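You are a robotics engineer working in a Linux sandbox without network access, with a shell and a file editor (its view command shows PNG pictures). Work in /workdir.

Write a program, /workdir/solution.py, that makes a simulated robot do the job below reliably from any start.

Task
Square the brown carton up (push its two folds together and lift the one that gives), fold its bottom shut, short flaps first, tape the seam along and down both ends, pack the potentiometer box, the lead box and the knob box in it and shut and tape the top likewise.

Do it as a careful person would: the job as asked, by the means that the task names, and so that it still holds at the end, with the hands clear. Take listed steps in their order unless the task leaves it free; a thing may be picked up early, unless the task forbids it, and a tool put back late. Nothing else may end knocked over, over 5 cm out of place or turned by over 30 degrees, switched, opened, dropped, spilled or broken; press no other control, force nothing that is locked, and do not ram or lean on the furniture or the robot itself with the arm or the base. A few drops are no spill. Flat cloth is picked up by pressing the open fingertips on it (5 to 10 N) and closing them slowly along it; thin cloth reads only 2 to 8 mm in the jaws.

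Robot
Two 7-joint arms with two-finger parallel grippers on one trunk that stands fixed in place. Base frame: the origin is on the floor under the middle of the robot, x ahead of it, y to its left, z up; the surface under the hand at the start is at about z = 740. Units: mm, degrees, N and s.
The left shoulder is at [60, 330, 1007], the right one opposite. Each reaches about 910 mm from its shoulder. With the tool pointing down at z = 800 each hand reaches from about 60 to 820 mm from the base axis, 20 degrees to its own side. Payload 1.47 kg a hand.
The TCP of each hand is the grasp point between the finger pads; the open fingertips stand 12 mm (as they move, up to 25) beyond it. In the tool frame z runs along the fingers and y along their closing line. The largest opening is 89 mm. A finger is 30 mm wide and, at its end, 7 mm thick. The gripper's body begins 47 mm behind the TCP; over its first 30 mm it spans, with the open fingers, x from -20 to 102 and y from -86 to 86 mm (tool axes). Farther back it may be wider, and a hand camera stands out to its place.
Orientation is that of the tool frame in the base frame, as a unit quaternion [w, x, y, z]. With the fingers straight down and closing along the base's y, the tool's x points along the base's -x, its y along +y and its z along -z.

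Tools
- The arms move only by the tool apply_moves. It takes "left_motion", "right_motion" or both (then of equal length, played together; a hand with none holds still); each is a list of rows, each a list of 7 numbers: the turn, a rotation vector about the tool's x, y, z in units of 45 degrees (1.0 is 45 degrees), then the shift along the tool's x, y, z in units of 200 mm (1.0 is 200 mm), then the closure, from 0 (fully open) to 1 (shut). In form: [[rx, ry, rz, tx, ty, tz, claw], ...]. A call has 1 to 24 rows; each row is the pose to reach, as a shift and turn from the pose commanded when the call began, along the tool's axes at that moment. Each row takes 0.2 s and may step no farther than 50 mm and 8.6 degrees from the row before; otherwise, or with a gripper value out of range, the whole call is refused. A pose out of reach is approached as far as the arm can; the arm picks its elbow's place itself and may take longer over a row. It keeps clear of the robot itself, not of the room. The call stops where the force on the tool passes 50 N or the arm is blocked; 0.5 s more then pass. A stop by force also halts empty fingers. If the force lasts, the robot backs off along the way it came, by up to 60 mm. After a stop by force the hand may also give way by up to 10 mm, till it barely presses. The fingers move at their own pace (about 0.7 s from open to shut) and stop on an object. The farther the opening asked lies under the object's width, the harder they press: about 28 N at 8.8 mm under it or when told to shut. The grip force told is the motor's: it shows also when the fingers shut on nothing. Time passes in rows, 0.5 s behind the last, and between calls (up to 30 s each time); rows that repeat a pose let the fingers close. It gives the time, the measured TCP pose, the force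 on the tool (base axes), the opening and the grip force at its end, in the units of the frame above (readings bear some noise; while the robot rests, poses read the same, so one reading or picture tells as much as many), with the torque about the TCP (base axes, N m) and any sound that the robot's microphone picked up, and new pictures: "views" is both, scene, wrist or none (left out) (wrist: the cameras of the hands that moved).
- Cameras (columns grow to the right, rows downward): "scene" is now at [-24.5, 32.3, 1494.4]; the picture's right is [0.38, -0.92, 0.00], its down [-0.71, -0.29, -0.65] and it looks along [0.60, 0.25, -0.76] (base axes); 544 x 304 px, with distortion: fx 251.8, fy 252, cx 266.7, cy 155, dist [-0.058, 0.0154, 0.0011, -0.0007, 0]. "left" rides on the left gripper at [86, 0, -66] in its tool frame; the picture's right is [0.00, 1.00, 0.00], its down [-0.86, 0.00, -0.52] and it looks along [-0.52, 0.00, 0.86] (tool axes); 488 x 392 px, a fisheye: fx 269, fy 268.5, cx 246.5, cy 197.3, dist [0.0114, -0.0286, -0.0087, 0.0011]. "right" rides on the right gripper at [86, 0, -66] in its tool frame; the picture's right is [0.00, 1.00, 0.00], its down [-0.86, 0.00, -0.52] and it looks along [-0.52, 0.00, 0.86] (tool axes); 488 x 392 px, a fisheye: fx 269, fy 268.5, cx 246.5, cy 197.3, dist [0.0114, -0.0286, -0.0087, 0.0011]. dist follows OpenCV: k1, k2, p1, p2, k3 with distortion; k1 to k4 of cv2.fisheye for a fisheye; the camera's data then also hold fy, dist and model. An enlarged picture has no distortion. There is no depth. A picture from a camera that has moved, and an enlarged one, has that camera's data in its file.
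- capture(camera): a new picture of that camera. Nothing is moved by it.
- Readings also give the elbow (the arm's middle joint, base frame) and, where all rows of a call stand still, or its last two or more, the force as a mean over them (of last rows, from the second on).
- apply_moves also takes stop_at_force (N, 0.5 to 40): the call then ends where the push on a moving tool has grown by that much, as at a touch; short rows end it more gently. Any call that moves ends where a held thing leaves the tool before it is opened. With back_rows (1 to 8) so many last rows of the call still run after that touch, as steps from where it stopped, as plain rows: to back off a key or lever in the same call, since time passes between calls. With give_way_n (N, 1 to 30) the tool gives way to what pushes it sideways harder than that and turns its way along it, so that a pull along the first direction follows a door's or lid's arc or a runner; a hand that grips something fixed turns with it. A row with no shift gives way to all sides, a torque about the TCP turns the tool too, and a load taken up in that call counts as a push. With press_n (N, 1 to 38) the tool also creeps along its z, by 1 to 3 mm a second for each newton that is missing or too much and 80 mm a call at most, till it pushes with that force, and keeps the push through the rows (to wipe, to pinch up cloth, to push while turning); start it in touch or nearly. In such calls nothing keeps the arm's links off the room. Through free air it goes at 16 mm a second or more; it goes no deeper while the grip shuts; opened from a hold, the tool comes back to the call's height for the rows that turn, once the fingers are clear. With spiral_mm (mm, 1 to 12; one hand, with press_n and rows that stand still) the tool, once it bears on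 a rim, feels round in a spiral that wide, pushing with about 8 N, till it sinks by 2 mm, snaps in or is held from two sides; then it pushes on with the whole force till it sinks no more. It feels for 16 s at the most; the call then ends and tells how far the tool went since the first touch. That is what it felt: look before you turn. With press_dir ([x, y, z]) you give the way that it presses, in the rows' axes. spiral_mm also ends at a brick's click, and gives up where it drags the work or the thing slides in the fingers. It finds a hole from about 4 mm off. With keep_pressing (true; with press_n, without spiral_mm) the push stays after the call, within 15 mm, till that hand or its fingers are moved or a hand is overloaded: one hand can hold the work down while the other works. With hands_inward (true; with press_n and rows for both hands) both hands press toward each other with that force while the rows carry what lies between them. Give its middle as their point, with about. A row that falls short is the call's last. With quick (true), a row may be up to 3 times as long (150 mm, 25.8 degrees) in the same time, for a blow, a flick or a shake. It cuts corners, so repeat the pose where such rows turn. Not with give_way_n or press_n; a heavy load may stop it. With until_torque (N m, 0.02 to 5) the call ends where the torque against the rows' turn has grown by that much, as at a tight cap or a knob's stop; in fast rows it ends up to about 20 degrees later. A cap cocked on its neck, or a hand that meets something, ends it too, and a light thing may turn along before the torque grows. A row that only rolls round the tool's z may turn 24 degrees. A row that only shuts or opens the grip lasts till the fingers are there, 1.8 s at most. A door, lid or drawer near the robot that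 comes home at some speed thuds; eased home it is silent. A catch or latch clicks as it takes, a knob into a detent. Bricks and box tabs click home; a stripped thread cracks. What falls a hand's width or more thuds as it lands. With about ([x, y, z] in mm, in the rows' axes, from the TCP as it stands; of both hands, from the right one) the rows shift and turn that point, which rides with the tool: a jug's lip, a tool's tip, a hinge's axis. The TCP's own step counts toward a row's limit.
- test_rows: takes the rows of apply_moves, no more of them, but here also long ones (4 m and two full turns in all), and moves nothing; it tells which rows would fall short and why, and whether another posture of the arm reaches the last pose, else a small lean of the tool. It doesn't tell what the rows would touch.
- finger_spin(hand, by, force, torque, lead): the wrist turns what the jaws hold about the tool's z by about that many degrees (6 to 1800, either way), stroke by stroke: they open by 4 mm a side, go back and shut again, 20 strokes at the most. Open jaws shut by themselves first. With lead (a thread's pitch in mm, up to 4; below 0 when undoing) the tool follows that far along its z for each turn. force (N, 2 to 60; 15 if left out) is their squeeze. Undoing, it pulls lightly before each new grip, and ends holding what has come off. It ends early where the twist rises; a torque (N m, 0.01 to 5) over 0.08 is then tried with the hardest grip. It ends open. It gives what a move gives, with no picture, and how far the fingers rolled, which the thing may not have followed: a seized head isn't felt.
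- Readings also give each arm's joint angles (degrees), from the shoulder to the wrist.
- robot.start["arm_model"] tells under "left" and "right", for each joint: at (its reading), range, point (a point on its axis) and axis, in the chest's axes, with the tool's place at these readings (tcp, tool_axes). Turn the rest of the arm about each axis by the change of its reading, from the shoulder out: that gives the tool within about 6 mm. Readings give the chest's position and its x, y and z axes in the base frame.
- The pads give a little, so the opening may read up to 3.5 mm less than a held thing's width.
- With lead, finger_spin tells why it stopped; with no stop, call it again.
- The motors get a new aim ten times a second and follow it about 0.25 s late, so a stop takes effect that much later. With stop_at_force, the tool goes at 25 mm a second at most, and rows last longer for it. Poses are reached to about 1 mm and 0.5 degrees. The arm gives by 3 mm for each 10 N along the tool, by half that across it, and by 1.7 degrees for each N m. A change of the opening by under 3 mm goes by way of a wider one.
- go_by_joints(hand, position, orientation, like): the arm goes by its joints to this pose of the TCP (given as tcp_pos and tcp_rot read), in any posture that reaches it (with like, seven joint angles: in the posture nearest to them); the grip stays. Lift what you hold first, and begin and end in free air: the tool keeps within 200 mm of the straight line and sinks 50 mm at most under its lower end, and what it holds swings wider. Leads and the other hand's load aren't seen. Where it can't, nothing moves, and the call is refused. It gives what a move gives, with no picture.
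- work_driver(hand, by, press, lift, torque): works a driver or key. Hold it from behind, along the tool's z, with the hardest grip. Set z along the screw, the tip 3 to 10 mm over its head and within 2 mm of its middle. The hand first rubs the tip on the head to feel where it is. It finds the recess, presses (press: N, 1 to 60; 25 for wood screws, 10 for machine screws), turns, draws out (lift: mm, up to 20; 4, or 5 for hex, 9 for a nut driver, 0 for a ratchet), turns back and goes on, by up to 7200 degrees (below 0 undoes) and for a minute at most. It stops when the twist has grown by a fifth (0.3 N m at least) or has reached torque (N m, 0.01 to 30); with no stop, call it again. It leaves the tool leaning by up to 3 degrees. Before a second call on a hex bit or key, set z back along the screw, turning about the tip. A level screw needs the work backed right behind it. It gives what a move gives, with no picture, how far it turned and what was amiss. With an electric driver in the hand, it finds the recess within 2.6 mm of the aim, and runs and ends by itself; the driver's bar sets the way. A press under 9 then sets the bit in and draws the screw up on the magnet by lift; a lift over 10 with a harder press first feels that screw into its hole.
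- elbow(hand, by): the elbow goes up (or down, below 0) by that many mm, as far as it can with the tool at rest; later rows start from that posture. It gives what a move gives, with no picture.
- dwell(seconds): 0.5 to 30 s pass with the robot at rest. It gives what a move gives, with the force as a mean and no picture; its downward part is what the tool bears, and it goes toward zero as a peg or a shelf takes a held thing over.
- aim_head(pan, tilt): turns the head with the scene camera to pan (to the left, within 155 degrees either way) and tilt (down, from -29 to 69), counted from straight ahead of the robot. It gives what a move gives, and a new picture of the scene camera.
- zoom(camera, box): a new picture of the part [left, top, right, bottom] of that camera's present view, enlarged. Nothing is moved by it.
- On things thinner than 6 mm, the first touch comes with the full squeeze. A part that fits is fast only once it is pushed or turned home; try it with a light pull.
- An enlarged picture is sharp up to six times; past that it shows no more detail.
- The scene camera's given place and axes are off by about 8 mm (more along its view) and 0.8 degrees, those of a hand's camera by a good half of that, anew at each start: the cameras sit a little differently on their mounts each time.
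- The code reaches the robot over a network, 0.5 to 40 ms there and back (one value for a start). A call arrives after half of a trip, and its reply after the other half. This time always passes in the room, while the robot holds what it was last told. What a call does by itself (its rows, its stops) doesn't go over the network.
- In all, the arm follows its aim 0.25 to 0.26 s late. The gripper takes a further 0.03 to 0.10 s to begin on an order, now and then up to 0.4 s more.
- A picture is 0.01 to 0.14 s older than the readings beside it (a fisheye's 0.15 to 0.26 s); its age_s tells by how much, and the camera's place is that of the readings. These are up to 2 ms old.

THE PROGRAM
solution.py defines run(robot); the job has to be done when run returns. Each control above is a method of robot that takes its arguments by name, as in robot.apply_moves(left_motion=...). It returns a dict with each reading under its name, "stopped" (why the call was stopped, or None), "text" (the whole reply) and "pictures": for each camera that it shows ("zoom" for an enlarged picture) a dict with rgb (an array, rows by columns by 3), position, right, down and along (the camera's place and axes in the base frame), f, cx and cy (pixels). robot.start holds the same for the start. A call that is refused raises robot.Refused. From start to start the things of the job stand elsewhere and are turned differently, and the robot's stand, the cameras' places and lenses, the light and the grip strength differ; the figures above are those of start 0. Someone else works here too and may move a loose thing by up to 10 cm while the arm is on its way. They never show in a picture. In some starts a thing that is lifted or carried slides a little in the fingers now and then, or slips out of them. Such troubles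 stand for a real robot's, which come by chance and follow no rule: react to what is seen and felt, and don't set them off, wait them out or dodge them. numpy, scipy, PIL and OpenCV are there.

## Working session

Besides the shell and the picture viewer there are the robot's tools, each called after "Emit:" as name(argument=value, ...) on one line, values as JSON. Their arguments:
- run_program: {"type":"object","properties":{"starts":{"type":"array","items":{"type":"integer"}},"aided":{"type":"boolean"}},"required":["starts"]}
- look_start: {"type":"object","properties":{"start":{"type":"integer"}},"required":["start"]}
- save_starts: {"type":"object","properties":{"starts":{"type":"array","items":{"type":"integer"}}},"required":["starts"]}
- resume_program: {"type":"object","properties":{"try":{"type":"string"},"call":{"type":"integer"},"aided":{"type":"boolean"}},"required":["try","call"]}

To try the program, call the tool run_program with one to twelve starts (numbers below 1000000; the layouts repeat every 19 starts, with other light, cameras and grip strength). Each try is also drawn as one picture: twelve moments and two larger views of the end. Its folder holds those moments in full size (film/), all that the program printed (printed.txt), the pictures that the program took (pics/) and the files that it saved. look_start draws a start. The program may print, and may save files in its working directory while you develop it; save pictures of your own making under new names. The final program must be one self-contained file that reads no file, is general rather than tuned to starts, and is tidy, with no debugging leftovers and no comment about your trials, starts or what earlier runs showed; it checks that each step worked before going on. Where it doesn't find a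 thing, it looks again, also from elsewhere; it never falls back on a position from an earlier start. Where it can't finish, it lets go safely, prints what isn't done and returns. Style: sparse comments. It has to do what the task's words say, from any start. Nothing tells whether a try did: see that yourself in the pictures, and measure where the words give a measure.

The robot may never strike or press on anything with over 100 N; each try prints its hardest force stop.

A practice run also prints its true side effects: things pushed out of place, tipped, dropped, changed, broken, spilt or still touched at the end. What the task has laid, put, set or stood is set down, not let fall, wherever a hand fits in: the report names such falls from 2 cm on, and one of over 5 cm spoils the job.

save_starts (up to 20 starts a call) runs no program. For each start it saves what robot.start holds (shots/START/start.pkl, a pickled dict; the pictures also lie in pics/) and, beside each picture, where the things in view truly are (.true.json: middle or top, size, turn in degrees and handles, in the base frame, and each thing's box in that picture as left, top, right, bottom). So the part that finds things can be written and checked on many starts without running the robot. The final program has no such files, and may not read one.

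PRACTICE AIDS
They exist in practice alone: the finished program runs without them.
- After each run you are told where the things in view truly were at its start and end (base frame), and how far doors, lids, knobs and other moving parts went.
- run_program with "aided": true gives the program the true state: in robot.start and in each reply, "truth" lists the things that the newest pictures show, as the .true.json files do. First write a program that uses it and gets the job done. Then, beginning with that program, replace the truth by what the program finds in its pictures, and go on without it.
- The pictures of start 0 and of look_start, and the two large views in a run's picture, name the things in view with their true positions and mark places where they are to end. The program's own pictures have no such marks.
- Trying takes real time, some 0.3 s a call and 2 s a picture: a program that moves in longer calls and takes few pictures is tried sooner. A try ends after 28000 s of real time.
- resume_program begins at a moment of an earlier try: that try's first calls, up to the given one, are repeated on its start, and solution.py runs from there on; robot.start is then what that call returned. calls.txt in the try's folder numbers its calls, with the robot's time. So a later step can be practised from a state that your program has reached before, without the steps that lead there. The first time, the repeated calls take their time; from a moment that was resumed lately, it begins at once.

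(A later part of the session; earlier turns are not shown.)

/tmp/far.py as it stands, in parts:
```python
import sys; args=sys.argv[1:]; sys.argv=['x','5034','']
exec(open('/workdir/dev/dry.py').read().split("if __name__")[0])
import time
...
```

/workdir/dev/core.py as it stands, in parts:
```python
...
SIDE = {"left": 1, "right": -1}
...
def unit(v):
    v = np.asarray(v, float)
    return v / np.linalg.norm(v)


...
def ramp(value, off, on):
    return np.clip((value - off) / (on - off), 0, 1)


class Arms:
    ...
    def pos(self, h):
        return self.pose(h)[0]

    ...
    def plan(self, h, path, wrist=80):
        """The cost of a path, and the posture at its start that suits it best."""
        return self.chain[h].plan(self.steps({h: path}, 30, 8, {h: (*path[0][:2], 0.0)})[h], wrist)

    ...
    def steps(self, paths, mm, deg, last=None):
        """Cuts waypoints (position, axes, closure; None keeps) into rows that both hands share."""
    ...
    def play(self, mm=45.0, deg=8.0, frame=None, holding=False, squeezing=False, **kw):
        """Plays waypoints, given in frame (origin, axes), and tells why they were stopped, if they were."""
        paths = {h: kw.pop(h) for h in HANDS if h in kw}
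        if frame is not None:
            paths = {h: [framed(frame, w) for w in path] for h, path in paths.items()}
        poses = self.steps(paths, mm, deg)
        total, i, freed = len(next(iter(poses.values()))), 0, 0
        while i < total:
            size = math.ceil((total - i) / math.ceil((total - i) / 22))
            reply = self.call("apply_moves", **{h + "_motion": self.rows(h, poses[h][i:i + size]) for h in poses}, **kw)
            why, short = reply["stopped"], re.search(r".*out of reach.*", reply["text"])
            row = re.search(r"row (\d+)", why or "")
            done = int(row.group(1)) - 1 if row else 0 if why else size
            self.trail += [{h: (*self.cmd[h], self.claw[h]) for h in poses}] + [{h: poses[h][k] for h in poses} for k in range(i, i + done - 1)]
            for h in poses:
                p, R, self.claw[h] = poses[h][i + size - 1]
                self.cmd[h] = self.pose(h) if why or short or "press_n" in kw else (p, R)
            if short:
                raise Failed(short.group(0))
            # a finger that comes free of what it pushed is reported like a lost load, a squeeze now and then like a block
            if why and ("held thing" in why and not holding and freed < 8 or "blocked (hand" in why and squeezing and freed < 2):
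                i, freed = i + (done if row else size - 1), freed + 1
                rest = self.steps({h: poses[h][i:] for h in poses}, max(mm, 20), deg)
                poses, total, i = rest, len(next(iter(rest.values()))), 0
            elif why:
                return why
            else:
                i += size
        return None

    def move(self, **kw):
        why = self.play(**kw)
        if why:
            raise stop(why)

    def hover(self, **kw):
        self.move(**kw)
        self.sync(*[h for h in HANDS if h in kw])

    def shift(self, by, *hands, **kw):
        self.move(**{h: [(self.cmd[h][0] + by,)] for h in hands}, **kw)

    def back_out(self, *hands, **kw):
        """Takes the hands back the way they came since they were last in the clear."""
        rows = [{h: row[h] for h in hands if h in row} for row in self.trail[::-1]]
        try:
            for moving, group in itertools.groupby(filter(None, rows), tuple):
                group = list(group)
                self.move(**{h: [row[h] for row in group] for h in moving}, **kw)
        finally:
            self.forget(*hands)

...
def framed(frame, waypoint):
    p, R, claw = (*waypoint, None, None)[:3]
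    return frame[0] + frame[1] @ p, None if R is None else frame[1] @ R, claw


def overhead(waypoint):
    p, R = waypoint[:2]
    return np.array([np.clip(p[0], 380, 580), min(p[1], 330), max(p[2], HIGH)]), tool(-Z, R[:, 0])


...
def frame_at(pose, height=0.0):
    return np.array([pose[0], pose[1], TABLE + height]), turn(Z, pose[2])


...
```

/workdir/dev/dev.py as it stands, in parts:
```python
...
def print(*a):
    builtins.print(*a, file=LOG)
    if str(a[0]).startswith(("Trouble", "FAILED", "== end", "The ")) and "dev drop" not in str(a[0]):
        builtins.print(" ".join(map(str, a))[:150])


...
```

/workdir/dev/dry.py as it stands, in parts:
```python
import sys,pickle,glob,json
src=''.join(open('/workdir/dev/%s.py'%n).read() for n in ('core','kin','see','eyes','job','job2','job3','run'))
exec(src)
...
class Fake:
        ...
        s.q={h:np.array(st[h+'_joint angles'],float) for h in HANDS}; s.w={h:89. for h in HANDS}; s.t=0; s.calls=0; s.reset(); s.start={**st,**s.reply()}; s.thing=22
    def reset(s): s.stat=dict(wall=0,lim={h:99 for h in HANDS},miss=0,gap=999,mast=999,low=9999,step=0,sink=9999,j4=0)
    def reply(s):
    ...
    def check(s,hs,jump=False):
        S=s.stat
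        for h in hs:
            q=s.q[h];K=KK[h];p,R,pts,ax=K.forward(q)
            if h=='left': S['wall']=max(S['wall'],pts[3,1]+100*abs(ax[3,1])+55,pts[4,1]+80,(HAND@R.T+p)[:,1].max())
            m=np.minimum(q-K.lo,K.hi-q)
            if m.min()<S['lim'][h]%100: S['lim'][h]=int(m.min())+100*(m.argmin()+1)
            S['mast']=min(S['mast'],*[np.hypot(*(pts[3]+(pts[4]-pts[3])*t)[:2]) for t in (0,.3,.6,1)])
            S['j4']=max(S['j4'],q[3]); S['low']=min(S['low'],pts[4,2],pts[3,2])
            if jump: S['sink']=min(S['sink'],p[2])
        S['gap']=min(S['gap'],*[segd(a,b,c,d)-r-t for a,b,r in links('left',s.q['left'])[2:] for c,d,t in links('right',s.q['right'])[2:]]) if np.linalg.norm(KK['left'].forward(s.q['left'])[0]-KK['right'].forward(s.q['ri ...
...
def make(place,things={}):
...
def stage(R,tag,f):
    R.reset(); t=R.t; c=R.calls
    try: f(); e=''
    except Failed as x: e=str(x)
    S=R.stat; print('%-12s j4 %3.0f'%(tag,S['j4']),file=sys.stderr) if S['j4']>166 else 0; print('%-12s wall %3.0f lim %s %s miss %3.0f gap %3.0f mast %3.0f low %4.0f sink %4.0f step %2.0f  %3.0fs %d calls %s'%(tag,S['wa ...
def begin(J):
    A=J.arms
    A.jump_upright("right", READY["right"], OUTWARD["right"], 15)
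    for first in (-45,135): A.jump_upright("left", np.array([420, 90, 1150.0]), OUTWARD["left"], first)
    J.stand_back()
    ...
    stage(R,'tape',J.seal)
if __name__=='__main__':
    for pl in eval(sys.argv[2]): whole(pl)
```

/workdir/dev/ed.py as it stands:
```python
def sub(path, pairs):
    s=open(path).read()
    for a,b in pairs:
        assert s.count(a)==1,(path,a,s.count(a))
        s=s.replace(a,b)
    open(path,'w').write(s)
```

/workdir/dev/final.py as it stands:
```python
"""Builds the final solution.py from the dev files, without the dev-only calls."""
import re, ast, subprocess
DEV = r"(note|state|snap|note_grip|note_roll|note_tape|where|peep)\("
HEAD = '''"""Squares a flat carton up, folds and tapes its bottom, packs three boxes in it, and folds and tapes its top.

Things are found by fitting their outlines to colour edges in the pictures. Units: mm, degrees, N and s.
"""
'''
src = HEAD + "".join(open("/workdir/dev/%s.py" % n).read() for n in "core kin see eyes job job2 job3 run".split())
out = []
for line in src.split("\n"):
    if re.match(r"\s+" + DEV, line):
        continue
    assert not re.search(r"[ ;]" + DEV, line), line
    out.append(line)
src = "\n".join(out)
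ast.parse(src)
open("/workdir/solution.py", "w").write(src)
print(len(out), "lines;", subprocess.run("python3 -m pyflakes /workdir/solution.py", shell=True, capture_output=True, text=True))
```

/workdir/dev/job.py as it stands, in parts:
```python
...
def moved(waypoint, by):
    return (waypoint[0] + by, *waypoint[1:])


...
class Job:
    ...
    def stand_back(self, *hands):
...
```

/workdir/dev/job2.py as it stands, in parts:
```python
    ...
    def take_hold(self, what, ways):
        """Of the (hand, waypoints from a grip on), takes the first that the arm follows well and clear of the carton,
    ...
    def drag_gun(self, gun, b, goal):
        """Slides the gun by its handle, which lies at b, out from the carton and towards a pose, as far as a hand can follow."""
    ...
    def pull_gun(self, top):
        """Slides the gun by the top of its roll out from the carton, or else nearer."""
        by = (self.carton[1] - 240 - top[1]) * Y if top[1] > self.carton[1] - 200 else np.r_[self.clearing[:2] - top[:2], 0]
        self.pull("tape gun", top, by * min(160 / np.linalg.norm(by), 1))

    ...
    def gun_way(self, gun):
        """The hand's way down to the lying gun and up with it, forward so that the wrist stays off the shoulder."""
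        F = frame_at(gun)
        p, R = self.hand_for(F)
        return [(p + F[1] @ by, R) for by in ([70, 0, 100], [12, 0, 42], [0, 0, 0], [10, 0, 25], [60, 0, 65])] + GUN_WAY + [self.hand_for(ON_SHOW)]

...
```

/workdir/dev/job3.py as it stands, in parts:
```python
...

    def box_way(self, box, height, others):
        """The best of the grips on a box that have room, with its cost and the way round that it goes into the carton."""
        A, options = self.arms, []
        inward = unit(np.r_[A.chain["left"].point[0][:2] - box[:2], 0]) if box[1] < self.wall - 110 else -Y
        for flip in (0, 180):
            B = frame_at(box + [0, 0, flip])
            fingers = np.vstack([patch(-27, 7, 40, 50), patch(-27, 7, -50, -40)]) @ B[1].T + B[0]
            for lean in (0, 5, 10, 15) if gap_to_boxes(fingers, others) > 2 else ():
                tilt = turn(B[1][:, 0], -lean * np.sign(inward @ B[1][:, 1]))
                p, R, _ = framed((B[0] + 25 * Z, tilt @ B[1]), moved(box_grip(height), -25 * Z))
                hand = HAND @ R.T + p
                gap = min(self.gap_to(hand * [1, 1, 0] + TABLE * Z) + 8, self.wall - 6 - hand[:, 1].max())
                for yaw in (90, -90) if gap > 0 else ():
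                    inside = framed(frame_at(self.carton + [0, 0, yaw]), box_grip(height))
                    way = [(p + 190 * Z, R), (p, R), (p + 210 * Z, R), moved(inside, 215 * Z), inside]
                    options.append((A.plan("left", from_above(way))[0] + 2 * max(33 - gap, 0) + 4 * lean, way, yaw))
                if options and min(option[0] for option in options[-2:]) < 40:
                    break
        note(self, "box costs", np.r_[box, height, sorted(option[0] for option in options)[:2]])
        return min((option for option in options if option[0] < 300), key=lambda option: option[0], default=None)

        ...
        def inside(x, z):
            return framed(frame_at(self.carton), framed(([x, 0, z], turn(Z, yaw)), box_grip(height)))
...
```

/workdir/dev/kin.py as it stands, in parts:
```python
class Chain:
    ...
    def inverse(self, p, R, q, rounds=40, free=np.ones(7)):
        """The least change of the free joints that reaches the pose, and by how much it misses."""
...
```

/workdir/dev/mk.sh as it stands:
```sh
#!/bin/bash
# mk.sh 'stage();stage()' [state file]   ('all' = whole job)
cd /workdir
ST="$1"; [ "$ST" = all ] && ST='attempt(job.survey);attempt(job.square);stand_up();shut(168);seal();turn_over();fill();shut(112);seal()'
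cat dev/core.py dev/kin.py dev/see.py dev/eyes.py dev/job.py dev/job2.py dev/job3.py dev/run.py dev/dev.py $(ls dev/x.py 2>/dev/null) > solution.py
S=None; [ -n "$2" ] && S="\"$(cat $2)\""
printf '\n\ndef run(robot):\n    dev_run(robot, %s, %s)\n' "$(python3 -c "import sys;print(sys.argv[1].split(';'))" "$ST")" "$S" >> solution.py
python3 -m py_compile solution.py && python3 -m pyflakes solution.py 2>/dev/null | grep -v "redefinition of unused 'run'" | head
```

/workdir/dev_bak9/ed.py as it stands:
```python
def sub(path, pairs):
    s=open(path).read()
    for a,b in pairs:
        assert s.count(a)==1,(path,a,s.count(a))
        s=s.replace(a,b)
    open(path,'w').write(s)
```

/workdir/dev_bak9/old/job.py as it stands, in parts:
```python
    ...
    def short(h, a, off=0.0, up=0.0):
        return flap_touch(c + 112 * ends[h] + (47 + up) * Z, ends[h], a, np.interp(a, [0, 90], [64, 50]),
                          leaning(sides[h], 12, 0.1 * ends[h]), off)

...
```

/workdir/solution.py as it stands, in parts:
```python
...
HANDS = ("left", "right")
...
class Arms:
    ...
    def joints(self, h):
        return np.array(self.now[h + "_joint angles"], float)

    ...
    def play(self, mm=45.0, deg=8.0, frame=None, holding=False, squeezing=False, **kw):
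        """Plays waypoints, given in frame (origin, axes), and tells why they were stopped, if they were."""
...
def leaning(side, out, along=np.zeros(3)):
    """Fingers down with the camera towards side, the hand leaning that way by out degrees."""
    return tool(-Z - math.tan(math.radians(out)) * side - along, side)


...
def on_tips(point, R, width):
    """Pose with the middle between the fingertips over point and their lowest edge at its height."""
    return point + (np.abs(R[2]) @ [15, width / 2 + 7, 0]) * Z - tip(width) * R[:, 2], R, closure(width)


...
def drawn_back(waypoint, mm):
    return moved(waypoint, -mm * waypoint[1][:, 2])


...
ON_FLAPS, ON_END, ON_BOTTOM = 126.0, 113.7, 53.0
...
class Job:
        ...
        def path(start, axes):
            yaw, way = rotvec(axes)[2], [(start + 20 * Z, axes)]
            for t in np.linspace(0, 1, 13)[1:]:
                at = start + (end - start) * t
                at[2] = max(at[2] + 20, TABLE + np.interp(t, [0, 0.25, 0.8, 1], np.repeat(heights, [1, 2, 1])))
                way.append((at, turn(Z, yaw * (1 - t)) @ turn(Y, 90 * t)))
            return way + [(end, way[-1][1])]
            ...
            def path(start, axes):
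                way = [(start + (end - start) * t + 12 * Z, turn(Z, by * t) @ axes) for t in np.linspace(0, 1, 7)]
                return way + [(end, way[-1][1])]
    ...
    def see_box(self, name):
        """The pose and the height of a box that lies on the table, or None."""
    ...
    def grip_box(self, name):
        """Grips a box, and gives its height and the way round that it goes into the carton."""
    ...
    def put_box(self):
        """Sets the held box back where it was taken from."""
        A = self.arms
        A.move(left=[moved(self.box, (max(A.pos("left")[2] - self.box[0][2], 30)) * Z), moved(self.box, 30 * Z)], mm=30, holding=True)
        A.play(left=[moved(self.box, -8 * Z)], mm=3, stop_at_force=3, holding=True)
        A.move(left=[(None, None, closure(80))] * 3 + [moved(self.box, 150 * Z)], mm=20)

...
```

```bash
cd /workdir; python3 - <<'E'
import sys; sys.path.insert(0,'dev')
from ed import sub
sub('dev/dry.py',[("sink=9999,j4=0)","sink=9999,j4=0,bend={h:999 for h in HANDS})"),
("            S['j4']=max(S['j4'],q[3]);","            S['bend'][h]=min(S['bend'][h],round(q[3])); S['j4']=max(S['j4'],q[3]);"),
("R.calls-c,e))","R.calls-c,e),S['bend'])")])
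E
(python3 dev/dry.py 17 "[(525,45)]" > /tmp/a.txt 2>&1 &) ; python3 dev/dry.py 17 "[(490,25)]"; sleep 8; cat /tmp/a.txt; grep -n "stand_back()\|\.shift(\|back_out(" solution.py | wc -l; grep -n "^def moved" -A3 solution.py; grep -n "^def drawn_back" -A3 solution.py; sed -n '/^    def see_gun/,/^    def check_grip/p' solution.py
```

```text
place (490, 25)
begin        wall 541 lim 720 734 miss   0 gap 256 mast 243 low 1291 sink 1046 step  0   13s 5 calls  {'left': 84, 'right': 84}
pop          wall 438 lim 338 741 miss   0 gap 171 mast 151 low 1009 sink 1080 step 15   29s 12 calls  {'left': 84, 'right': 84}
overfold     wall 448 lim 338 441 miss   0 gap 173 mast 172 low 1015 sink 1080 step 21   53s 14 calls  {'left': 84, 'right': 84}
stand        wall 438 lim 418 118 miss   1 gap 158 mast 146 low 1028 sink  903 step 21   78s 33 calls  {'left': 56, 'right': 48}
shut         wall 438 lim 338 737 miss   1 gap  30 mast 191 low 1120 sink 1073 step 11   46s 18 calls  {'left': 72, 'right': 84}
tape         wall 438 lim 105 415 miss   1 gap  35 mast 140 low  872 sink  873 step 15  131s 62 calls  {'left': 64, 'right': 71}
turn         wall 438 lim 431 111 miss   1 gap 158 mast 154 low  965 sink 1080 step 31   53s 22 calls  {'left': 51, 'right': 56}
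fill         wall 438 lim 107 452 miss   1 gap  74 mast 128 low 1022 sink 1080 step 17  129s 51 calls  {'left': 74, 'right': 84}
shut         wall 438 lim 338 125 miss   1 gap  24 mast 138 low 1081 sink 1072 step 10   56s 21 calls  {'left': 71, 'right': 84}
tape         wall 438 lim 101 406 miss   1 gap  61 mast 153 low  872 sink  873 step 15  132s 62 calls  {'left': 71, 'right': 77}
fill         j4 167
18
739:def moved(waypoint, by):
740-    return (waypoint[0] + by, *waypoint[1:])
741-
742-
743:def drawn_back(waypoint, mm):
744-    return moved(waypoint, -mm * waypoint[1][:, 2])
745-
746-
    def see_gun(self):
        """The gun's pose, the model that it fits and, if it stands on its edge, the side that its hub is on."""
        E = self.eyes
        pose, share = E.measure("gun", gun_model, self.gun)
        if share > SURE["gun"]:
            return pose, gun_model, 0
        for cameras in (("scene", "right"), ("right",), ("scene",), ("left",)):
            pics, fits = [E.look(camera) for camera in cameras], []
            for model, side in GUN_POSES:
                for rough, _ in likely_places(pics, "gun", model, self.gun, ALL_ROUND):
                    fits += [(score, pose, model, side) for pose, score in likely_places(pics, "gun", model, rough, range(-30, 31, 5))
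                             if score > 0.37 and any(shows(pic, "red", placed(model, pose)[1].mean(0)) for pic in pics)]
            if fits:
                _, rough, model, side = max(fits, key=lambda found: found[0])
                pose, share = max((E.measure("gun", model, rough, camera=camera) for camera in cameras), key=lambda found: found[1])
                return pose if share > 0.2 else rough, model, side
        raise Failed("the tape gun can't be seen")

    def tidy_gun(self):
        """Gives the gun's pose once it lies in its place, hub up."""
        for _ in range(10):
            self.stand_back()
            gun, model, side = self.see_gun()
            if model is gun_model:
                moved_by_others = not self.astray and not alike(gun, self.gun, 25)
                if moved_by_others and self.arms.plan("right", self.gun_way(gun), -50)[0] < 120:
                    self.gun = gun
                if alike(gun, self.gun, 25):
                    self.astray = False
                    return gun
            self.astray = True
            self.see_standing()
            if side:
                self.topple_gun(np.vstack(placed(model, gun)), frame_at(gun)[1], side)
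            elif model is upset_gun_model and alike(gun, self.clearing, 30):
                self.right_gun(gun)
            else:
                b, goal = (-17, self.gun) if model is gun_model else (17, self.clearing)
                try:
                    self.drag_gun(gun, b, goal)
                except Failed:
                    self.withdraw()
                    self.pull_gun(framed(frame_at(gun), ([35.5, 0, 58],))[0])
        raise Failed("the tape gun isn't back in its place")

    def stances(self, point, along):
        """Hands and tool axes for closing across a direction at a point, the upright ones first."""
        away = unit(point - frame_at(self.carton, point[2] - TABLE)[0])
        for lean, h, camera in itertools.product((0, 15, 30, -15), HANDS[::-1], (along, -along)):
            inward = unit((self.arms.chain[h].point[0] - point) * [1, 1, 0])
            yield h, leaning(camera, 0, math.tan(math.radians(lean)) * (inward if lean > 0 else -away))

    def gap_to(self, points):
        """How far the points stay off the standing carton and the room under its splayed flaps."""
        origin, axes = frame_at(self.carton)
        half = 80 + 76 * math.sin(math.radians(max(-self.flaps[2:].min(), 0)))
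        high = self.middle + 54 + 75 * math.cos(math.radians(np.abs(self.flaps).min()))
        return (np.abs((points - origin) @ axes) - [114, half, high]).max(1).min()

    def take_hold(self, what, ways):
        """Of the (hand, waypoints from a grip on), takes the first that the arm follows well and clear of the carton,
        and shuts the hand at its grip."""
        A = self.arms
        for h, (grip, *way) in ways:
            path = [drawn_back(grip, 110), grip, *way]
            hand = np.vstack([np.r_[HAND * [1, 1 - 0.4 * grip[2], 1], WRIST] @ w[1].T + w[0] for w in path])
            clear = self.gap_to(hand) > 0 and hand[:, 2].min() > TABLE + 35 and hand[:, 1].max() < self.wall - 10
            if clear and A.plan(h, from_above(path))[0] < 150:
                A.prepare(h, from_above(path))
                A.hover(**{h: [path[0], drawn_back(grip, 60)]})
                A.move(**{h: [grip]}, mm=5, stop_at_force=10)
                A.move(**{h: [(*grip[:2], 1.0)] * 2})
                return h, [w[:2] for w in way]
        raise Failed(f"the {what} lies out of reach")

    def pull(self, what, top, by):
        """Presses the shut fingertips on a thing's top, leaning as little as they can, and slides it along the table."""
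        A = self.arms
        leans = [0 * X] + [math.tan(math.radians(lean)) * turn(Z, a) @ X for lean in (17, 31, 44) for a in range(0, 360, 45)]

        def sliding(camera, lean):
            end = on_tips(top + by, leaning(camera, 0, lean * (0.3 if lean @ by > 0 else 1)), 0)
            return on_tips(top + 4 * Z, leaning(camera, 0, lean), 0), end, drawn_back(end, 120)
        hands = [h for h in HANDS[::-1] if SIDE[h] * top[1] > -150]
        h, way = self.take_hold(what, ((h, sliding(camera, lean)) for lean in leans for h in hands for camera in (X, -X, -Y, Y)))
        A.play(**{h: [(None,)] * 8 + way[:1]}, mm=12, press_n=9, press_dir=(-A.cmd[h][1][2]).tolist())
        A.forget(h)
        A.move(**{h: [drawn_back(A.cmd[h], 120)]})

    def topple_gun(self, corners, axes, side):
        """Takes a gun that stands on its edge by its top and tips it over, if it can be onto its plate."""
        top = corners[corners[:, 2] > corners[:, 2].max() - 20].mean(0)

        def tipping(R, hub):
            grip, edge = on_tips(top - 25 * Z, R, 89), np.r_[top[:2], TABLE] - 27 * hub
            way = [framed((edge, turn(np.cross(hub, Z), a)), moved(grip, -edge)) for a in range(0, 46, 9)]
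            return way + [drawn_back(way[-1], 60), (way[-1][0] + 160 * Z, R)]
        h, way = self.take_hold("tape gun", ((h, tipping(R, s * axes[:, 1])) for s in (side, -side) for h, R in self.stances(top, axes[:, 0])))
        self.arms.play(**{h: way[:-2]}, stop_at_force=15)
        self.arms.forget(h)
        self.arms.move(**{h: [(None, None, 0.0)] * 3 + way[-2:]}, mm=10)

    def drag_gun(self, gun, b, goal):
        """Slides the gun by its handle, which lies at b, out from the carton and towards a pose, as far as a hand can follow."""
        A, (origin, axes), yaw = self.arms, frame_at(gun), gun[2] + wrapped(goal[2] - gun[2])
        leftmost = origin[1] + (block((-153, 155), (-62, 62), (0,)) @ axes[1]).max()
        clear = gun - max(leftmost - self.carton[1] + 100, 0) * Y * (gun[1] > goal[1] + 40)
        via = self.clearing if abs(yaw - gun[2]) > 30 else goal
        stops = [gun, clear, np.r_[via[:2], gun[2]], np.r_[via[:2], yaw], np.r_[goal[:2], yaw]]
        frames = [frame_at(pose) for p, q in zip(stops, stops[1:]) for pose in np.linspace(p, q, 1 + math.ceil(np.abs((q - p) * [1, 1, 2]).max() / 25))[1:]]

        def slide(a, R, share):
            grip = on_tips(np.array([a, b, 10.0]), axes.T @ R, 55)
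            way = [framed(frame, moved(grip, 3 * Z)) for frame in frames[:math.ceil(share * len(frames))]]
            return [framed((origin, axes), grip), *way, moved(way[-1], 120 * Z)]
        h, way = self.take_hold("tape gun", ((h, slide(a, R, share)) for share in (1, 0.65, 0.4, 0.2)
                                             for h, R in self.stances(origin, axes[:, 0]) for a in (-85, -130, -56)))
        if A.width(h) > 15:
            A.play(**{h: way[:-1]}, stop_at_force=15, holding=True)
        A.forget(h)
        A.move(**{h: [(None, None, closure(55))] * 3 + [(A.cmd[h][0] + 120 * Z,)]}, mm=20)

    def pull_gun(self, top):
        """Slides the gun by the top of its roll out from the carton, or else nearer."""
        by = (self.carton[1] - 240 - top[1]) * Y if top[1] > self.carton[1] - 200 else np.r_[self.clearing[:2] - top[:2], 0]
        self.pull("tape gun", top, by * min(160 / np.linalg.norm(by), 1))

    def right_gun(self, gun):
        """Rolls an upset gun sideways just over the table, well past its edge, and lets it settle as the open hand rolls back."""
        A, axes = self.arms, frame_at(gun)[1]
        grip = self.hand_for(frame_at(beside(gun, 34)))
        above, near = moved(grip, axes @ [20, 0, 130]), moved(grip, axes @ [-30, 0, 40])
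        parts = np.vstack([drum(90, -26, 56, (-29, 29)), drum(197, 34, 14, (-29, 29)), block((-98,), (-11, 11), (-15, 15))])

        def rolled(t, up):
            Q = turn(Y, 36 * t) @ turn(X, 145 * t)
            return np.r_[grip[0][:2], TABLE + up - (parts @ Q[2]).min()], axes @ Q @ axes.T @ grip[1]
        way = [rolled(t, 15) for t in np.linspace(0, 1, 16)]
        A.prepare("right", [above, grip, *way], wrist=-50)
        A.hover(right=[(*near, closure(60))])
        A.move(right=[grip], mm=5, stop_at_force=10)
        A.move(right=[(*grip, 1.0)] * 2)
        if abs(A.width("right") - 22) > 4:
            raise Failed("the upset tape gun can't be gripped")
        A.move(right=way, mm=10, deg=5, holding=True, stop_at_force=25)
        A.play(right=[rolled(1, -12)], mm=3, stop_at_force=3, holding=True)
        A.forget("right")
        A.move(right=[(None, None, 0.0)] * 4 + [rolled(t, 0) for t in np.linspace(1, 0.2, 13)] + [moved(near, 20 * Z), above], mm=20, deg=6)
        A.jump_upright("right", READY["right"], OUTWARD["right"], 15)

    def gun_way(self, gun):
        """The hand's way down to the lying gun and up with it, forward so that the wrist stays off the shoulder."""
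        F = frame_at(gun)
        p, R = self.hand_for(F)
        return [(p + F[1] @ by, R) for by in ([70, 0, 100], [12, 0, 42], [0, 0, 0], [10, 0, 25], [60, 0, 65])] + GUN_WAY + [self.hand_for(ON_SHOW)]

    def grip_gun(self):
        """Grips the gun, and gives the way up."""
        A = self.arms
        for _ in range(4):
            gun = self.tidy_gun()
            above, near, grip, *up = way = self.gun_way(gun)
            A.prepare("right", way, wrist=-50)
            A.hover(right=[(*near, closure(60))])
            if self.unmoved("gun", gun_model, gun, ("right", "scene")):
                A.move(right=[grip], mm=5, stop_at_force=10)
                A.move(right=[(*grip, 1.0)] * 2)
                if abs(A.width("right") - 22) < 4:
                    self.held, self.astray = GRIP, True
                    return up
                A.move(right=[(*grip, closure(60))] * 2 + [near])
            A.move(right=[above])
        raise Failed("the tape gun can't be gripped")

    def pick_gun(self):
        A, way = self.arms, self.grip_gun()
        A.move(right=way[:1], mm=10, holding=True)
        A.hover(right=way[1:] + way[-1:] * 2, mm=30, deg=6, holding=True)
        A.forget("right")
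        self.shown = A.joints("right")
        self.check_grip()

    def check_grip(self):fill         j4 167
tape         j4 175
```

```bash
cd /workdir && cat /tmp/a.txt; grep -n "^def ramp" -A2 solution.py; grep -n "moved(self.box\|190 \* Z\|210 \* Z" dev/job*.py; grep -n "def play" -A3 dev/core.py; grep -n "def strain" -A10 dev/kin.py; grep -n "def stand_back" -A10 dev/job*.py;  grep -n "back_out(\|\.shift(" dev/core.py dev/job*.py
```

```text
fill         j4 167
tape         j4 169
place (525, 45)
begin        wall 541 lim 720 734 miss   0 gap 256 mast 243 low 1291 sink 1046 step  0   13s 5 calls  {'left': 84, 'right': 84}
pop          wall 438 lim 338 744 miss   0 gap 174 mast 174 low 1009 sink 1080 step 12   29s 12 calls  {'left': 84, 'right': 84}
overfold     wall 449 lim 338 448 miss   0 gap 173 mast 185 low 1015 sink 1080 step 12   53s 14 calls  {'left': 84, 'right': 84}
stand        wall 438 lim 121 119 miss   1 gap 158 mast 159 low  966 sink 1080 step 29   78s 33 calls  {'left': 56, 'right': 48}
shut         wall 438 lim 338 740 miss   1 gap  17 mast 211 low 1120 sink 1078 step 12   47s 18 calls  {'left': 57, 'right': 84}
tape         wall 438 lim 109 415 miss   1 gap  41 mast 162 low  872 sink  873 step 15  132s 62 calls  {'left': 53, 'right': 50}
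turn         wall 438 lim 432 111 miss   1 gap 158 mast 181 low  965 sink 1080 step 31   78s 33 calls  {'left': 51, 'right': 56}
fill         wall 438 lim 107 753 miss   1 gap  74 mast 157 low 1023 sink 1080 step 19  129s 51 calls  {'left': 70, 'right': 84}
shut         wall 438 lim 338 734 miss   1 gap  21 mast 158 low 1074 sink 1078 step 11   57s 21 calls  {'left': 74, 'right': 84}
tape         wall 445 lim 108 411 miss   1 gap  61 mast 159 low  872 sink  873 step 15  132s 62 calls  {'left': 65, 'right': 61}
64:def ramp(value, off, on):
65-    return np.clip((value - off) / (on - off), 0, 1)
66-
dev/job3.py:35:                    way = [(p + 190 * Z, R), (p, R), (p + 210 * Z, R), moved(inside, 215 * Z), inside]
dev/job3.py:122:        A.move(left=[moved(self.box, (max(A.pos("left")[2] - self.box[0][2], 30)) * Z), moved(self.box, 30 * Z)], mm=30, holding=True)
dev/job3.py:123:        A.play(left=[moved(self.box, -8 * Z)], mm=3, stop_at_force=3, holding=True)
dev/job3.py:124:        A.move(left=[(None, None, closure(80))] * 3 + [moved(self.box, 150 * Z)], mm=20)
dev/job3.py:137:            A.move(left=[moved(self.box, 30 * Z)], mm=10, holding=True)
dev/job3.py:138:            A.hover(left=[moved(self.box, 210 * Z), inside(0.8 * slots[0], 215)], mm=30, holding=True)
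156:    def play(self, mm=45.0, deg=8.0, frame=None, holding=False, squeezing=False, **kw):
157-        """Plays waypoints, given in frame (origin, axes), and tells why they were stopped, if they were."""
158-        paths = {h: kw.pop(h) for h in HANDS if h in kw}
159-        if frame is not None:
49:    def strain(self, q, wall):
50-        """How near a posture is to the joints' ends, to a straight wrist, to the mast and to the wall on the left."""
51-        _, _, points, axes = self.forward(q)
52-        elbow, wrist = points[3], points[4]
53-        leftmost = max(elbow[1] + 100 * abs(axes[3, 1]) + 55, wrist[1] + 80)
54-        mast = min(np.hypot(*(elbow + (wrist - elbow) * t)[:2]) for t in (0, 0.3, 0.6, 1))
55-        return (4 * max(leftmost - wall, 0) + 30 * max(leftmost - self.wall + 5, 0) + 2 * max(150 - mast, 0) + 6 * max(q[3] - 162, 0)
56-                + 0.25 * max(1230 - elbow[2], 0) + 0.3 * max(230 - self.side * elbow[1], 0)
57-                + 4 * max(12 - np.minimum(q - self.lo, self.hi - q).min(), 0) + max(25 - abs(q[5]), 0) + 6 * max(16 - q[1], 0) * (self.side > 0))
58-
59-    def plan(self, poses, wrist=80):
dev/job.py:130:    def stand_back(self, *hands):
dev/job.py-131-        A = self.arms
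dev/job.py-132-        hands = [h for h in hands or HANDS if np.linalg.norm(A.pos(h) - READY[h]) > 20]
dev/job.py-133-        if hands:
dev/job.py-134-            A.forget(*hands)
dev/job.py-135-            apart = max(180 - np.linalg.norm((A.pos("left") - A.pos("right"))[:2]), 0) * Y
dev/job.py-136-            A.move(**{h: [(A.cmd[h][0] + np.clip(HIGH - A.cmd[h][0][2], 0, 40) * Z + SIDE[h] * apart / 5,),
dev/job.py-137-                          (*overhead(moved(A.cmd[h], SIDE[h] * apart)), 0.0)] for h in hands})
dev/job.py-138-        for h in hands[::-1]:
dev/job.py-139-            A.jump_upright(h, READY[h], OUTWARD[h], 135 if h == "left" else 15)
dev/job.py-140-
dev/core.py:198:    def back_out(self, *hands, **kw):
dev/job.py:119:            A.back_out(*HANDS, stop_at_force=30)
dev/job.py:121:            A.shift(40 * Z, *HANDS, mm=5, stop_at_force=15)
dev/job.py:242:            A.shift(40 * Z, *HANDS)
dev/job2.py:358:        A.back_out("left")
```

```bash
cd /workdir && python3 - <<'E'
import sys; sys.path.insert(0,'dev')
from ed import sub
sub('dev/core.py',[
("holding=False, squeezing=False, **kw):\n        \"\"\"Plays waypoints, given in frame (origin, axes), and tells why they were stopped, if they were.\"\"\"",
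 "holding=False, squeezing=False, loosely=False, **kw):\n        \"\"\"Plays waypoints, given in frame (origin, axes), and tells why they were stopped, if they were; played loosely, they may fall short.\"\"\""),
("            if short:\n","            if short and not loosely:\n"),
("self.move(**{h: [row[h] for row in group] for h in moving}, **kw)","self.move(**{h: [row[h] for row in group] for h in moving}, loosely=True, **kw)"),
])
sub('dev/kin.py',[
("to the joints' ends, to a straight wrist, to the mast","to the joints' ends, to a straight elbow or wrist, to the mast"),
("                + 0.25 * max(1230 - elbow[2], 0) + 0.3 * max(230 - self.side * elbow[1], 0)\n",
 "                + 300 * ramp(q[3], 44, 37) + 0.25 * max(1230 - elbow[2], 0) + 0.3 * max(230 - self.side * elbow[1], 0)\n"),
])
sub('dev/job.py',[
("A.shift(40 * Z, *HANDS, mm=5, stop_at_force=15)","A.shift(40 * Z, *HANDS, mm=5, stop_at_force=15, loosely=True)"),
("(*overhead(moved(A.cmd[h], SIDE[h] * apart)), 0.0)] for h in hands})","(*overhead(moved(A.cmd[h], SIDE[h] * apart)), 0.0)] for h in hands}, loosely=True)"),
])
sub('dev/job3.py',[
("way = [(p + 190 * Z, R), (p, R), (p + 210 * Z, R), moved(inside, 215 * Z), inside]","way = [self.raised((p, R), 190), (p, R), self.raised((p, R), 210), moved(inside, 215 * Z), inside]"),
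("A.move(left=[moved(self.box, (max(A.pos(\"left\")[2] - self.box[0][2], 30)) * Z), moved(self.box, 30 * Z)], mm=30, holding=True)",
 "A.move(left=[self.raised(self.box, max(A.pos(\"left\")[2] - self.box[0][2], 30)), moved(self.box, 30 * Z)], mm=30, holding=True)"),
("* 3 + [moved(self.box, 150 * Z)], mm=20)","* 3 + [moved(self.box, 50 * Z), self.raised(self.box, 150)], mm=20)"),
("A.hover(left=[moved(self.box, 210 * Z), inside(","A.hover(left=[self.raised(self.box, 210), inside("),
("    def box_way(self, box, height, others):\n",
'''    def raised(self, grip, by):
        """The left hand's waypoint over a grip, drawn in where the arm would be stretched."""
        out = (grip[0] - self.arms.chain["left"].point[0]) * [1, 1, 0]
        return moved(grip, by * (Z - unit(out) * max(np.linalg.norm(out) - 660, 0) / 210))

    def box_way(self, box, height, others):
'''),
])
E
time python3 /tmp/far.py "[(782,390,-137,520),(810,390,-137,520),(836,389,-139,520),(860,390,-137,520),(882,390,-137,520),(850,440,-137,520),(768,385,-93,570),(840,455,-93,570),(728,223,-123,490),(828,223,-123,490),(719,398,-140,570),(819,398,-140,570),(715,262,34,520),(815,262,34,520),(701,204,-17,490),(801,204,-17,490),(810,390,0,520),(810,390,90,520),(860,390,0,520),(780,300,0,490)]"
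```

```text
(782, 390, -137, 520) grip cost 48 miss 1 q4 61 z-axis [ 13.  12. -98.] t 11
(810, 390, -137, 520) grip cost 72 miss 1 q4 53 z-axis [ 19.   6. -98.] t 11
(836, 389, -139, 520) grip cost 107 miss 1 q4 44 z-axis [ 24.  -2. -97.] t 12
(860, 390, -137, 520) PULL [(array([839., 390., 813.]), array([ 52.,  -0., -86.]), array([677., 390., 808.]), np.float64(68.0))] miss 0 wall 474 t 14+18
(882, 390, -137, 520) PULL [(array([861., 390., 813.]), array([ 52.,  -0., -86.]), array([699., 390., 808.]), np.float64(58.0))] miss 1 wall 474 t 12+19
(850, 440, -137, 520) PULL [(array([829., 438., 813.]), array([ 52.,  -0., -86.]), array([674., 394., 808.]), np.float64(69.0))] miss 1 wall 522 t 9+13
(768, 385, -93, 570) grip cost 48 miss 0 q4 50 z-axis [  1.  17. -98.] t 12
(840, 455, -93, 570) PULL [(array([825., 453., 813.]), array([ 29.,  -0., -96.]), array([666., 409., 807.]), np.float64(47.0))] miss 1 wall 537 t 12+4
(728, 223, -123, 490) grip cost 49 miss 0 q4 62 z-axis [  9.  15. -98.] t 9
(828, 223, -123, 490) grip cost 118 miss 1 q4 55 z-axis [ 31.   1. -95.] t 12
(719, 398, -140, 570) grip cost 42 miss 1 q4 72 z-axis [ 13.  11. -98.] t 10
(819, 398, -140, 570) grip cost 77 miss 1 q4 47 z-axis [ 19.   5. -98.] t 12
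(715, 262, 34, 520) grip cost 48 miss 1 q4 73 z-axis [ 14.  10. -98.] t 10
(815, 262, 34, 520) grip cost 75 miss 1 q4 50 z-axis [ 19.   3. -98.] t 11
(701, 204, -17, 490) grip cost 97 miss 1 q4 79 z-axis [ 17.  -5. -98.] t 12
(801, 204, -17, 490) grip cost 54 miss 0 q4 52 z-axis [ 17.  -5. -98.] t 13
(810, 390, 0, 520) grip cost 52 miss 0 q4 52 z-axis [ 17.   0. -98.] t 9
(810, 390, 90, 520) grip cost 98 miss 1 q4 49 z-axis [ 17.  17. -97.] t 10
(860, 390, 0, 520) PULL [(array([839., 390., 813.]), array([ 52.,  -0., -86.]), array([677., 390., 808.]), np.float64(68.0))] miss 0 wall 474 t 8+11
(780, 300, 0, 490) grip cost 43 miss 0 q4 68 z-axis [ 17.   0. -98.] t 8
real	2m34.381s
user	4m55.622s
sys	0m0.220s
```

```bash
cd /workdir; grep -n "away, R, 0.0" dev/job2.py; cat > /tmp/g.py <<'E'
import sys; which=sys.argv[1]; sys.argv=['x','17','']
exec(open('/workdir/dev/dry.py').read().split("if __name__")[0].replace("/workdir/dev/%s.py","/workdir/"+which+"/%s.py"))
import time
R,J=make((515,35)); J.carton=np.array([515,35,0.]); J.middle=126; begin(J)
for g in [(647,-374,10),(597,-380,5),(700,-374,10),(747,-374,10),(720,-440,10),(650,-470,10),(740,-330,10),(527,-421,20),(600,-490,20)]:
    way=J.gun_way(np.array(g,float)); c,q=J.arms.plan('right',way,-50); K=J.arms.chain['right']; b=[];ms=[]
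    for p,Rr,_ in J.arms.steps({'right':way},30,8,{'right':(*way[0][:2],0.)})['right']:
        q,m=K.inverse(p,Rr,q,8); b.append(q[3]); ms.append(m)
    out='gun %s cost %.0f bend %.0f miss %.0f'%(g,c,min(b),max(ms))
    if c>=120:
        R.reset()
        try: J.drag_gun(np.array(g,float),-17,np.array([647,-374,10.])); out+=' drag ok bend %s miss %.0f'%(R.stat['bend']['right'],R.stat['miss'])
        except Failed as x: out+=' drag FAIL'
        J.stand_back()
    print(out,flush=True)
for g in [(695,7,-104),(708,-25,-129),(700,60,-90),(735,-153,147),(690,30,90),(620,-110,60),(780,-300,0),(800,-150,90)]:
    R.reset(); t=time.process_time()
    try: J.pull_gun(framed(frame_at(g), ([35.5, 0, 58],))[0]); out='ok bend %s miss %.0f'%(R.stat['bend'],R.stat['miss'])
    except Failed as x: out='FAIL'
    J.stand_back(); print('pull',g,out,'%.0fs'%(time.process_time()-t),flush=True)
E
(python3 /tmp/g.py dev_bak9 > /tmp/a.txt 2>&1 &); python3 /tmp/g.py dev > /tmp/b.txt 2>&1; sleep 5; echo before; cat /tmp/a.txt; echo after; cat /tmp/b.txt
```

```text
298:        A.move(right=[(p, R, closure(60))] * 3 + [(p + 40 * Z + 0.15 * away * [1, 1, 0],), (p + away, R, 0.0)], mm=20)
before
gun (647, -374, 10) cost 30 bend 113 miss 0
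gun (597, -380, 5) cost 29 bend 113 miss 0
gun (700, -374, 10) cost 62 bend 111 miss 0
gun (747, -374, 10) cost 111 bend 84 miss 0
gun (720, -440, 10) cost 54 bend 87 miss 0
gun (650, -470, 10) cost 32 bend 107 miss 0
gun (740, -330, 10) cost 511 bend 93 miss 0 drag ok bend 84 miss 0
gun (527, -421, 20) cost 30 bend 113 miss 0
gun (600, -490, 20) cost 33 bend 106 miss 0
pull (695, 7, -104) ok bend {'left': 999, 'right': 43} miss 0 1s
pull (708, -25, -129) ok bend {'left': 999, 'right': 52} miss 0 1s
pull (700, 60, -90) ok bend {'left': 999, 'right': 52} miss 1 14s
pull (735, -153, 147) ok bend {'left': 999, 'right': 55} miss 0 1s
pull (690, 30, 90) ok bend {'left': 999, 'right': 47} miss 1 13s
pull (620, -110, 60) ok bend {'left': 999, 'right': 84} miss 0 5s
pull (780, -300, 0) ok bend {'left': 999, 'right': 49} miss 1 15s
pull (800, -150, 90) ok bend {'left': 999, 'right': 55} miss 1 25s
after
gun (647, -374, 10) cost 30 bend 113 miss 0
gun (597, -380, 5) cost 29 bend 113 miss 0
gun (700, -374, 10) cost 62 bend 111 miss 0
gun (747, -374, 10) cost 111 bend 84 miss 0
gun (720, -440, 10) cost 54 bend 87 miss 0
gun (650, -470, 10) cost 32 bend 107 miss 0
gun (740, -330, 10) cost 511 bend 93 miss 0 drag ok bend 84 miss 0
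gun (527, -421, 20) cost 30 bend 113 miss 0
gun (600, -490, 20) cost 33 bend 106 miss 0
pull (695, 7, -104) ok bend {'left': 999, 'right': 67} miss 0 14s
pull (708, -25, -129) ok bend {'left': 999, 'right': 52} miss 0 1s
pull (700, 60, -90) ok bend {'left': 999, 'right': 52} miss 1 15s
pull (735, -153, 147) ok bend {'left': 999, 'right': 55} miss 0 1s
pull (690, 30, 90) ok bend {'left': 999, 'right': 47} miss 1 13s
pull (620, -110, 60) ok bend {'left': 999, 'right': 84} miss 0 4s
pull (780, -300, 0) ok bend {'left': 999, 'right': 49} miss 1 16s
pull (800, -150, 90) ok bend {'left': 999, 'right': 55} miss 1 23s
```

```bash
cd /workdir && python3 - <<'E'
import sys; sys.path.insert(0,'dev')
from ed import sub
sub('dev/job2.py',[("(p + away, R, 0.0)], mm=20)","(p + away, R, 0.0)], mm=20, loosely=True)")])
E
cat >> dev/x.py <<'E'


def fartest(job, goal):
    A = job.arms
    job.see_standing = lambda *a, **k: None
    job.carton, job.middle = np.array([*job.place, 0.0]), ON_BOTTOM
    job.flaps = np.array([0, 0, -40, -40.0])
    box, height = job.see_box("knob box")
    top = frame_at(box, height)[0]
    by = (goal - box[0]) * X
    R = leaning(X, 0, 0.6 * X)
    job.take_hold("box", [("left", (on_tips(top + 4 * Z, R, 0), on_tips(top + by, R, 0), drawn_back(on_tips(top + by, R, 0), 120)))])
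    A.play(left=[(None,)] * 8 + [on_tips(top + by, R, 0)[:2]], mm=12, press_n=9, press_dir=(-A.cmd["left"][1][2]).tolist())
    A.move(left=[drawn_back(A.cmd["left"], 120)])
    job.stand_back()
    pull = job.pull_box
    def pulling(name, box, *a):
        print("The pull from", np.round(box))
        pull(name, box, *a)
    job.pull_box = pulling
    job.grip_box("knob box")
    print("The grip at", np.round(job.box[0]), np.round(job.box[1][:, 2], 2), np.round(A.joints("left")))
    A.move(left=[moved(job.box, 30 * Z)], mm=10, holding=True)
    A.hover(left=[job.raised(job.box, 210)], mm=30, holding=True)
    job.put_box()
    job.stand_back()
E
dev/mk.sh 'attempt(job.survey);fartest(job,875)'
```

```text
(no output)
```

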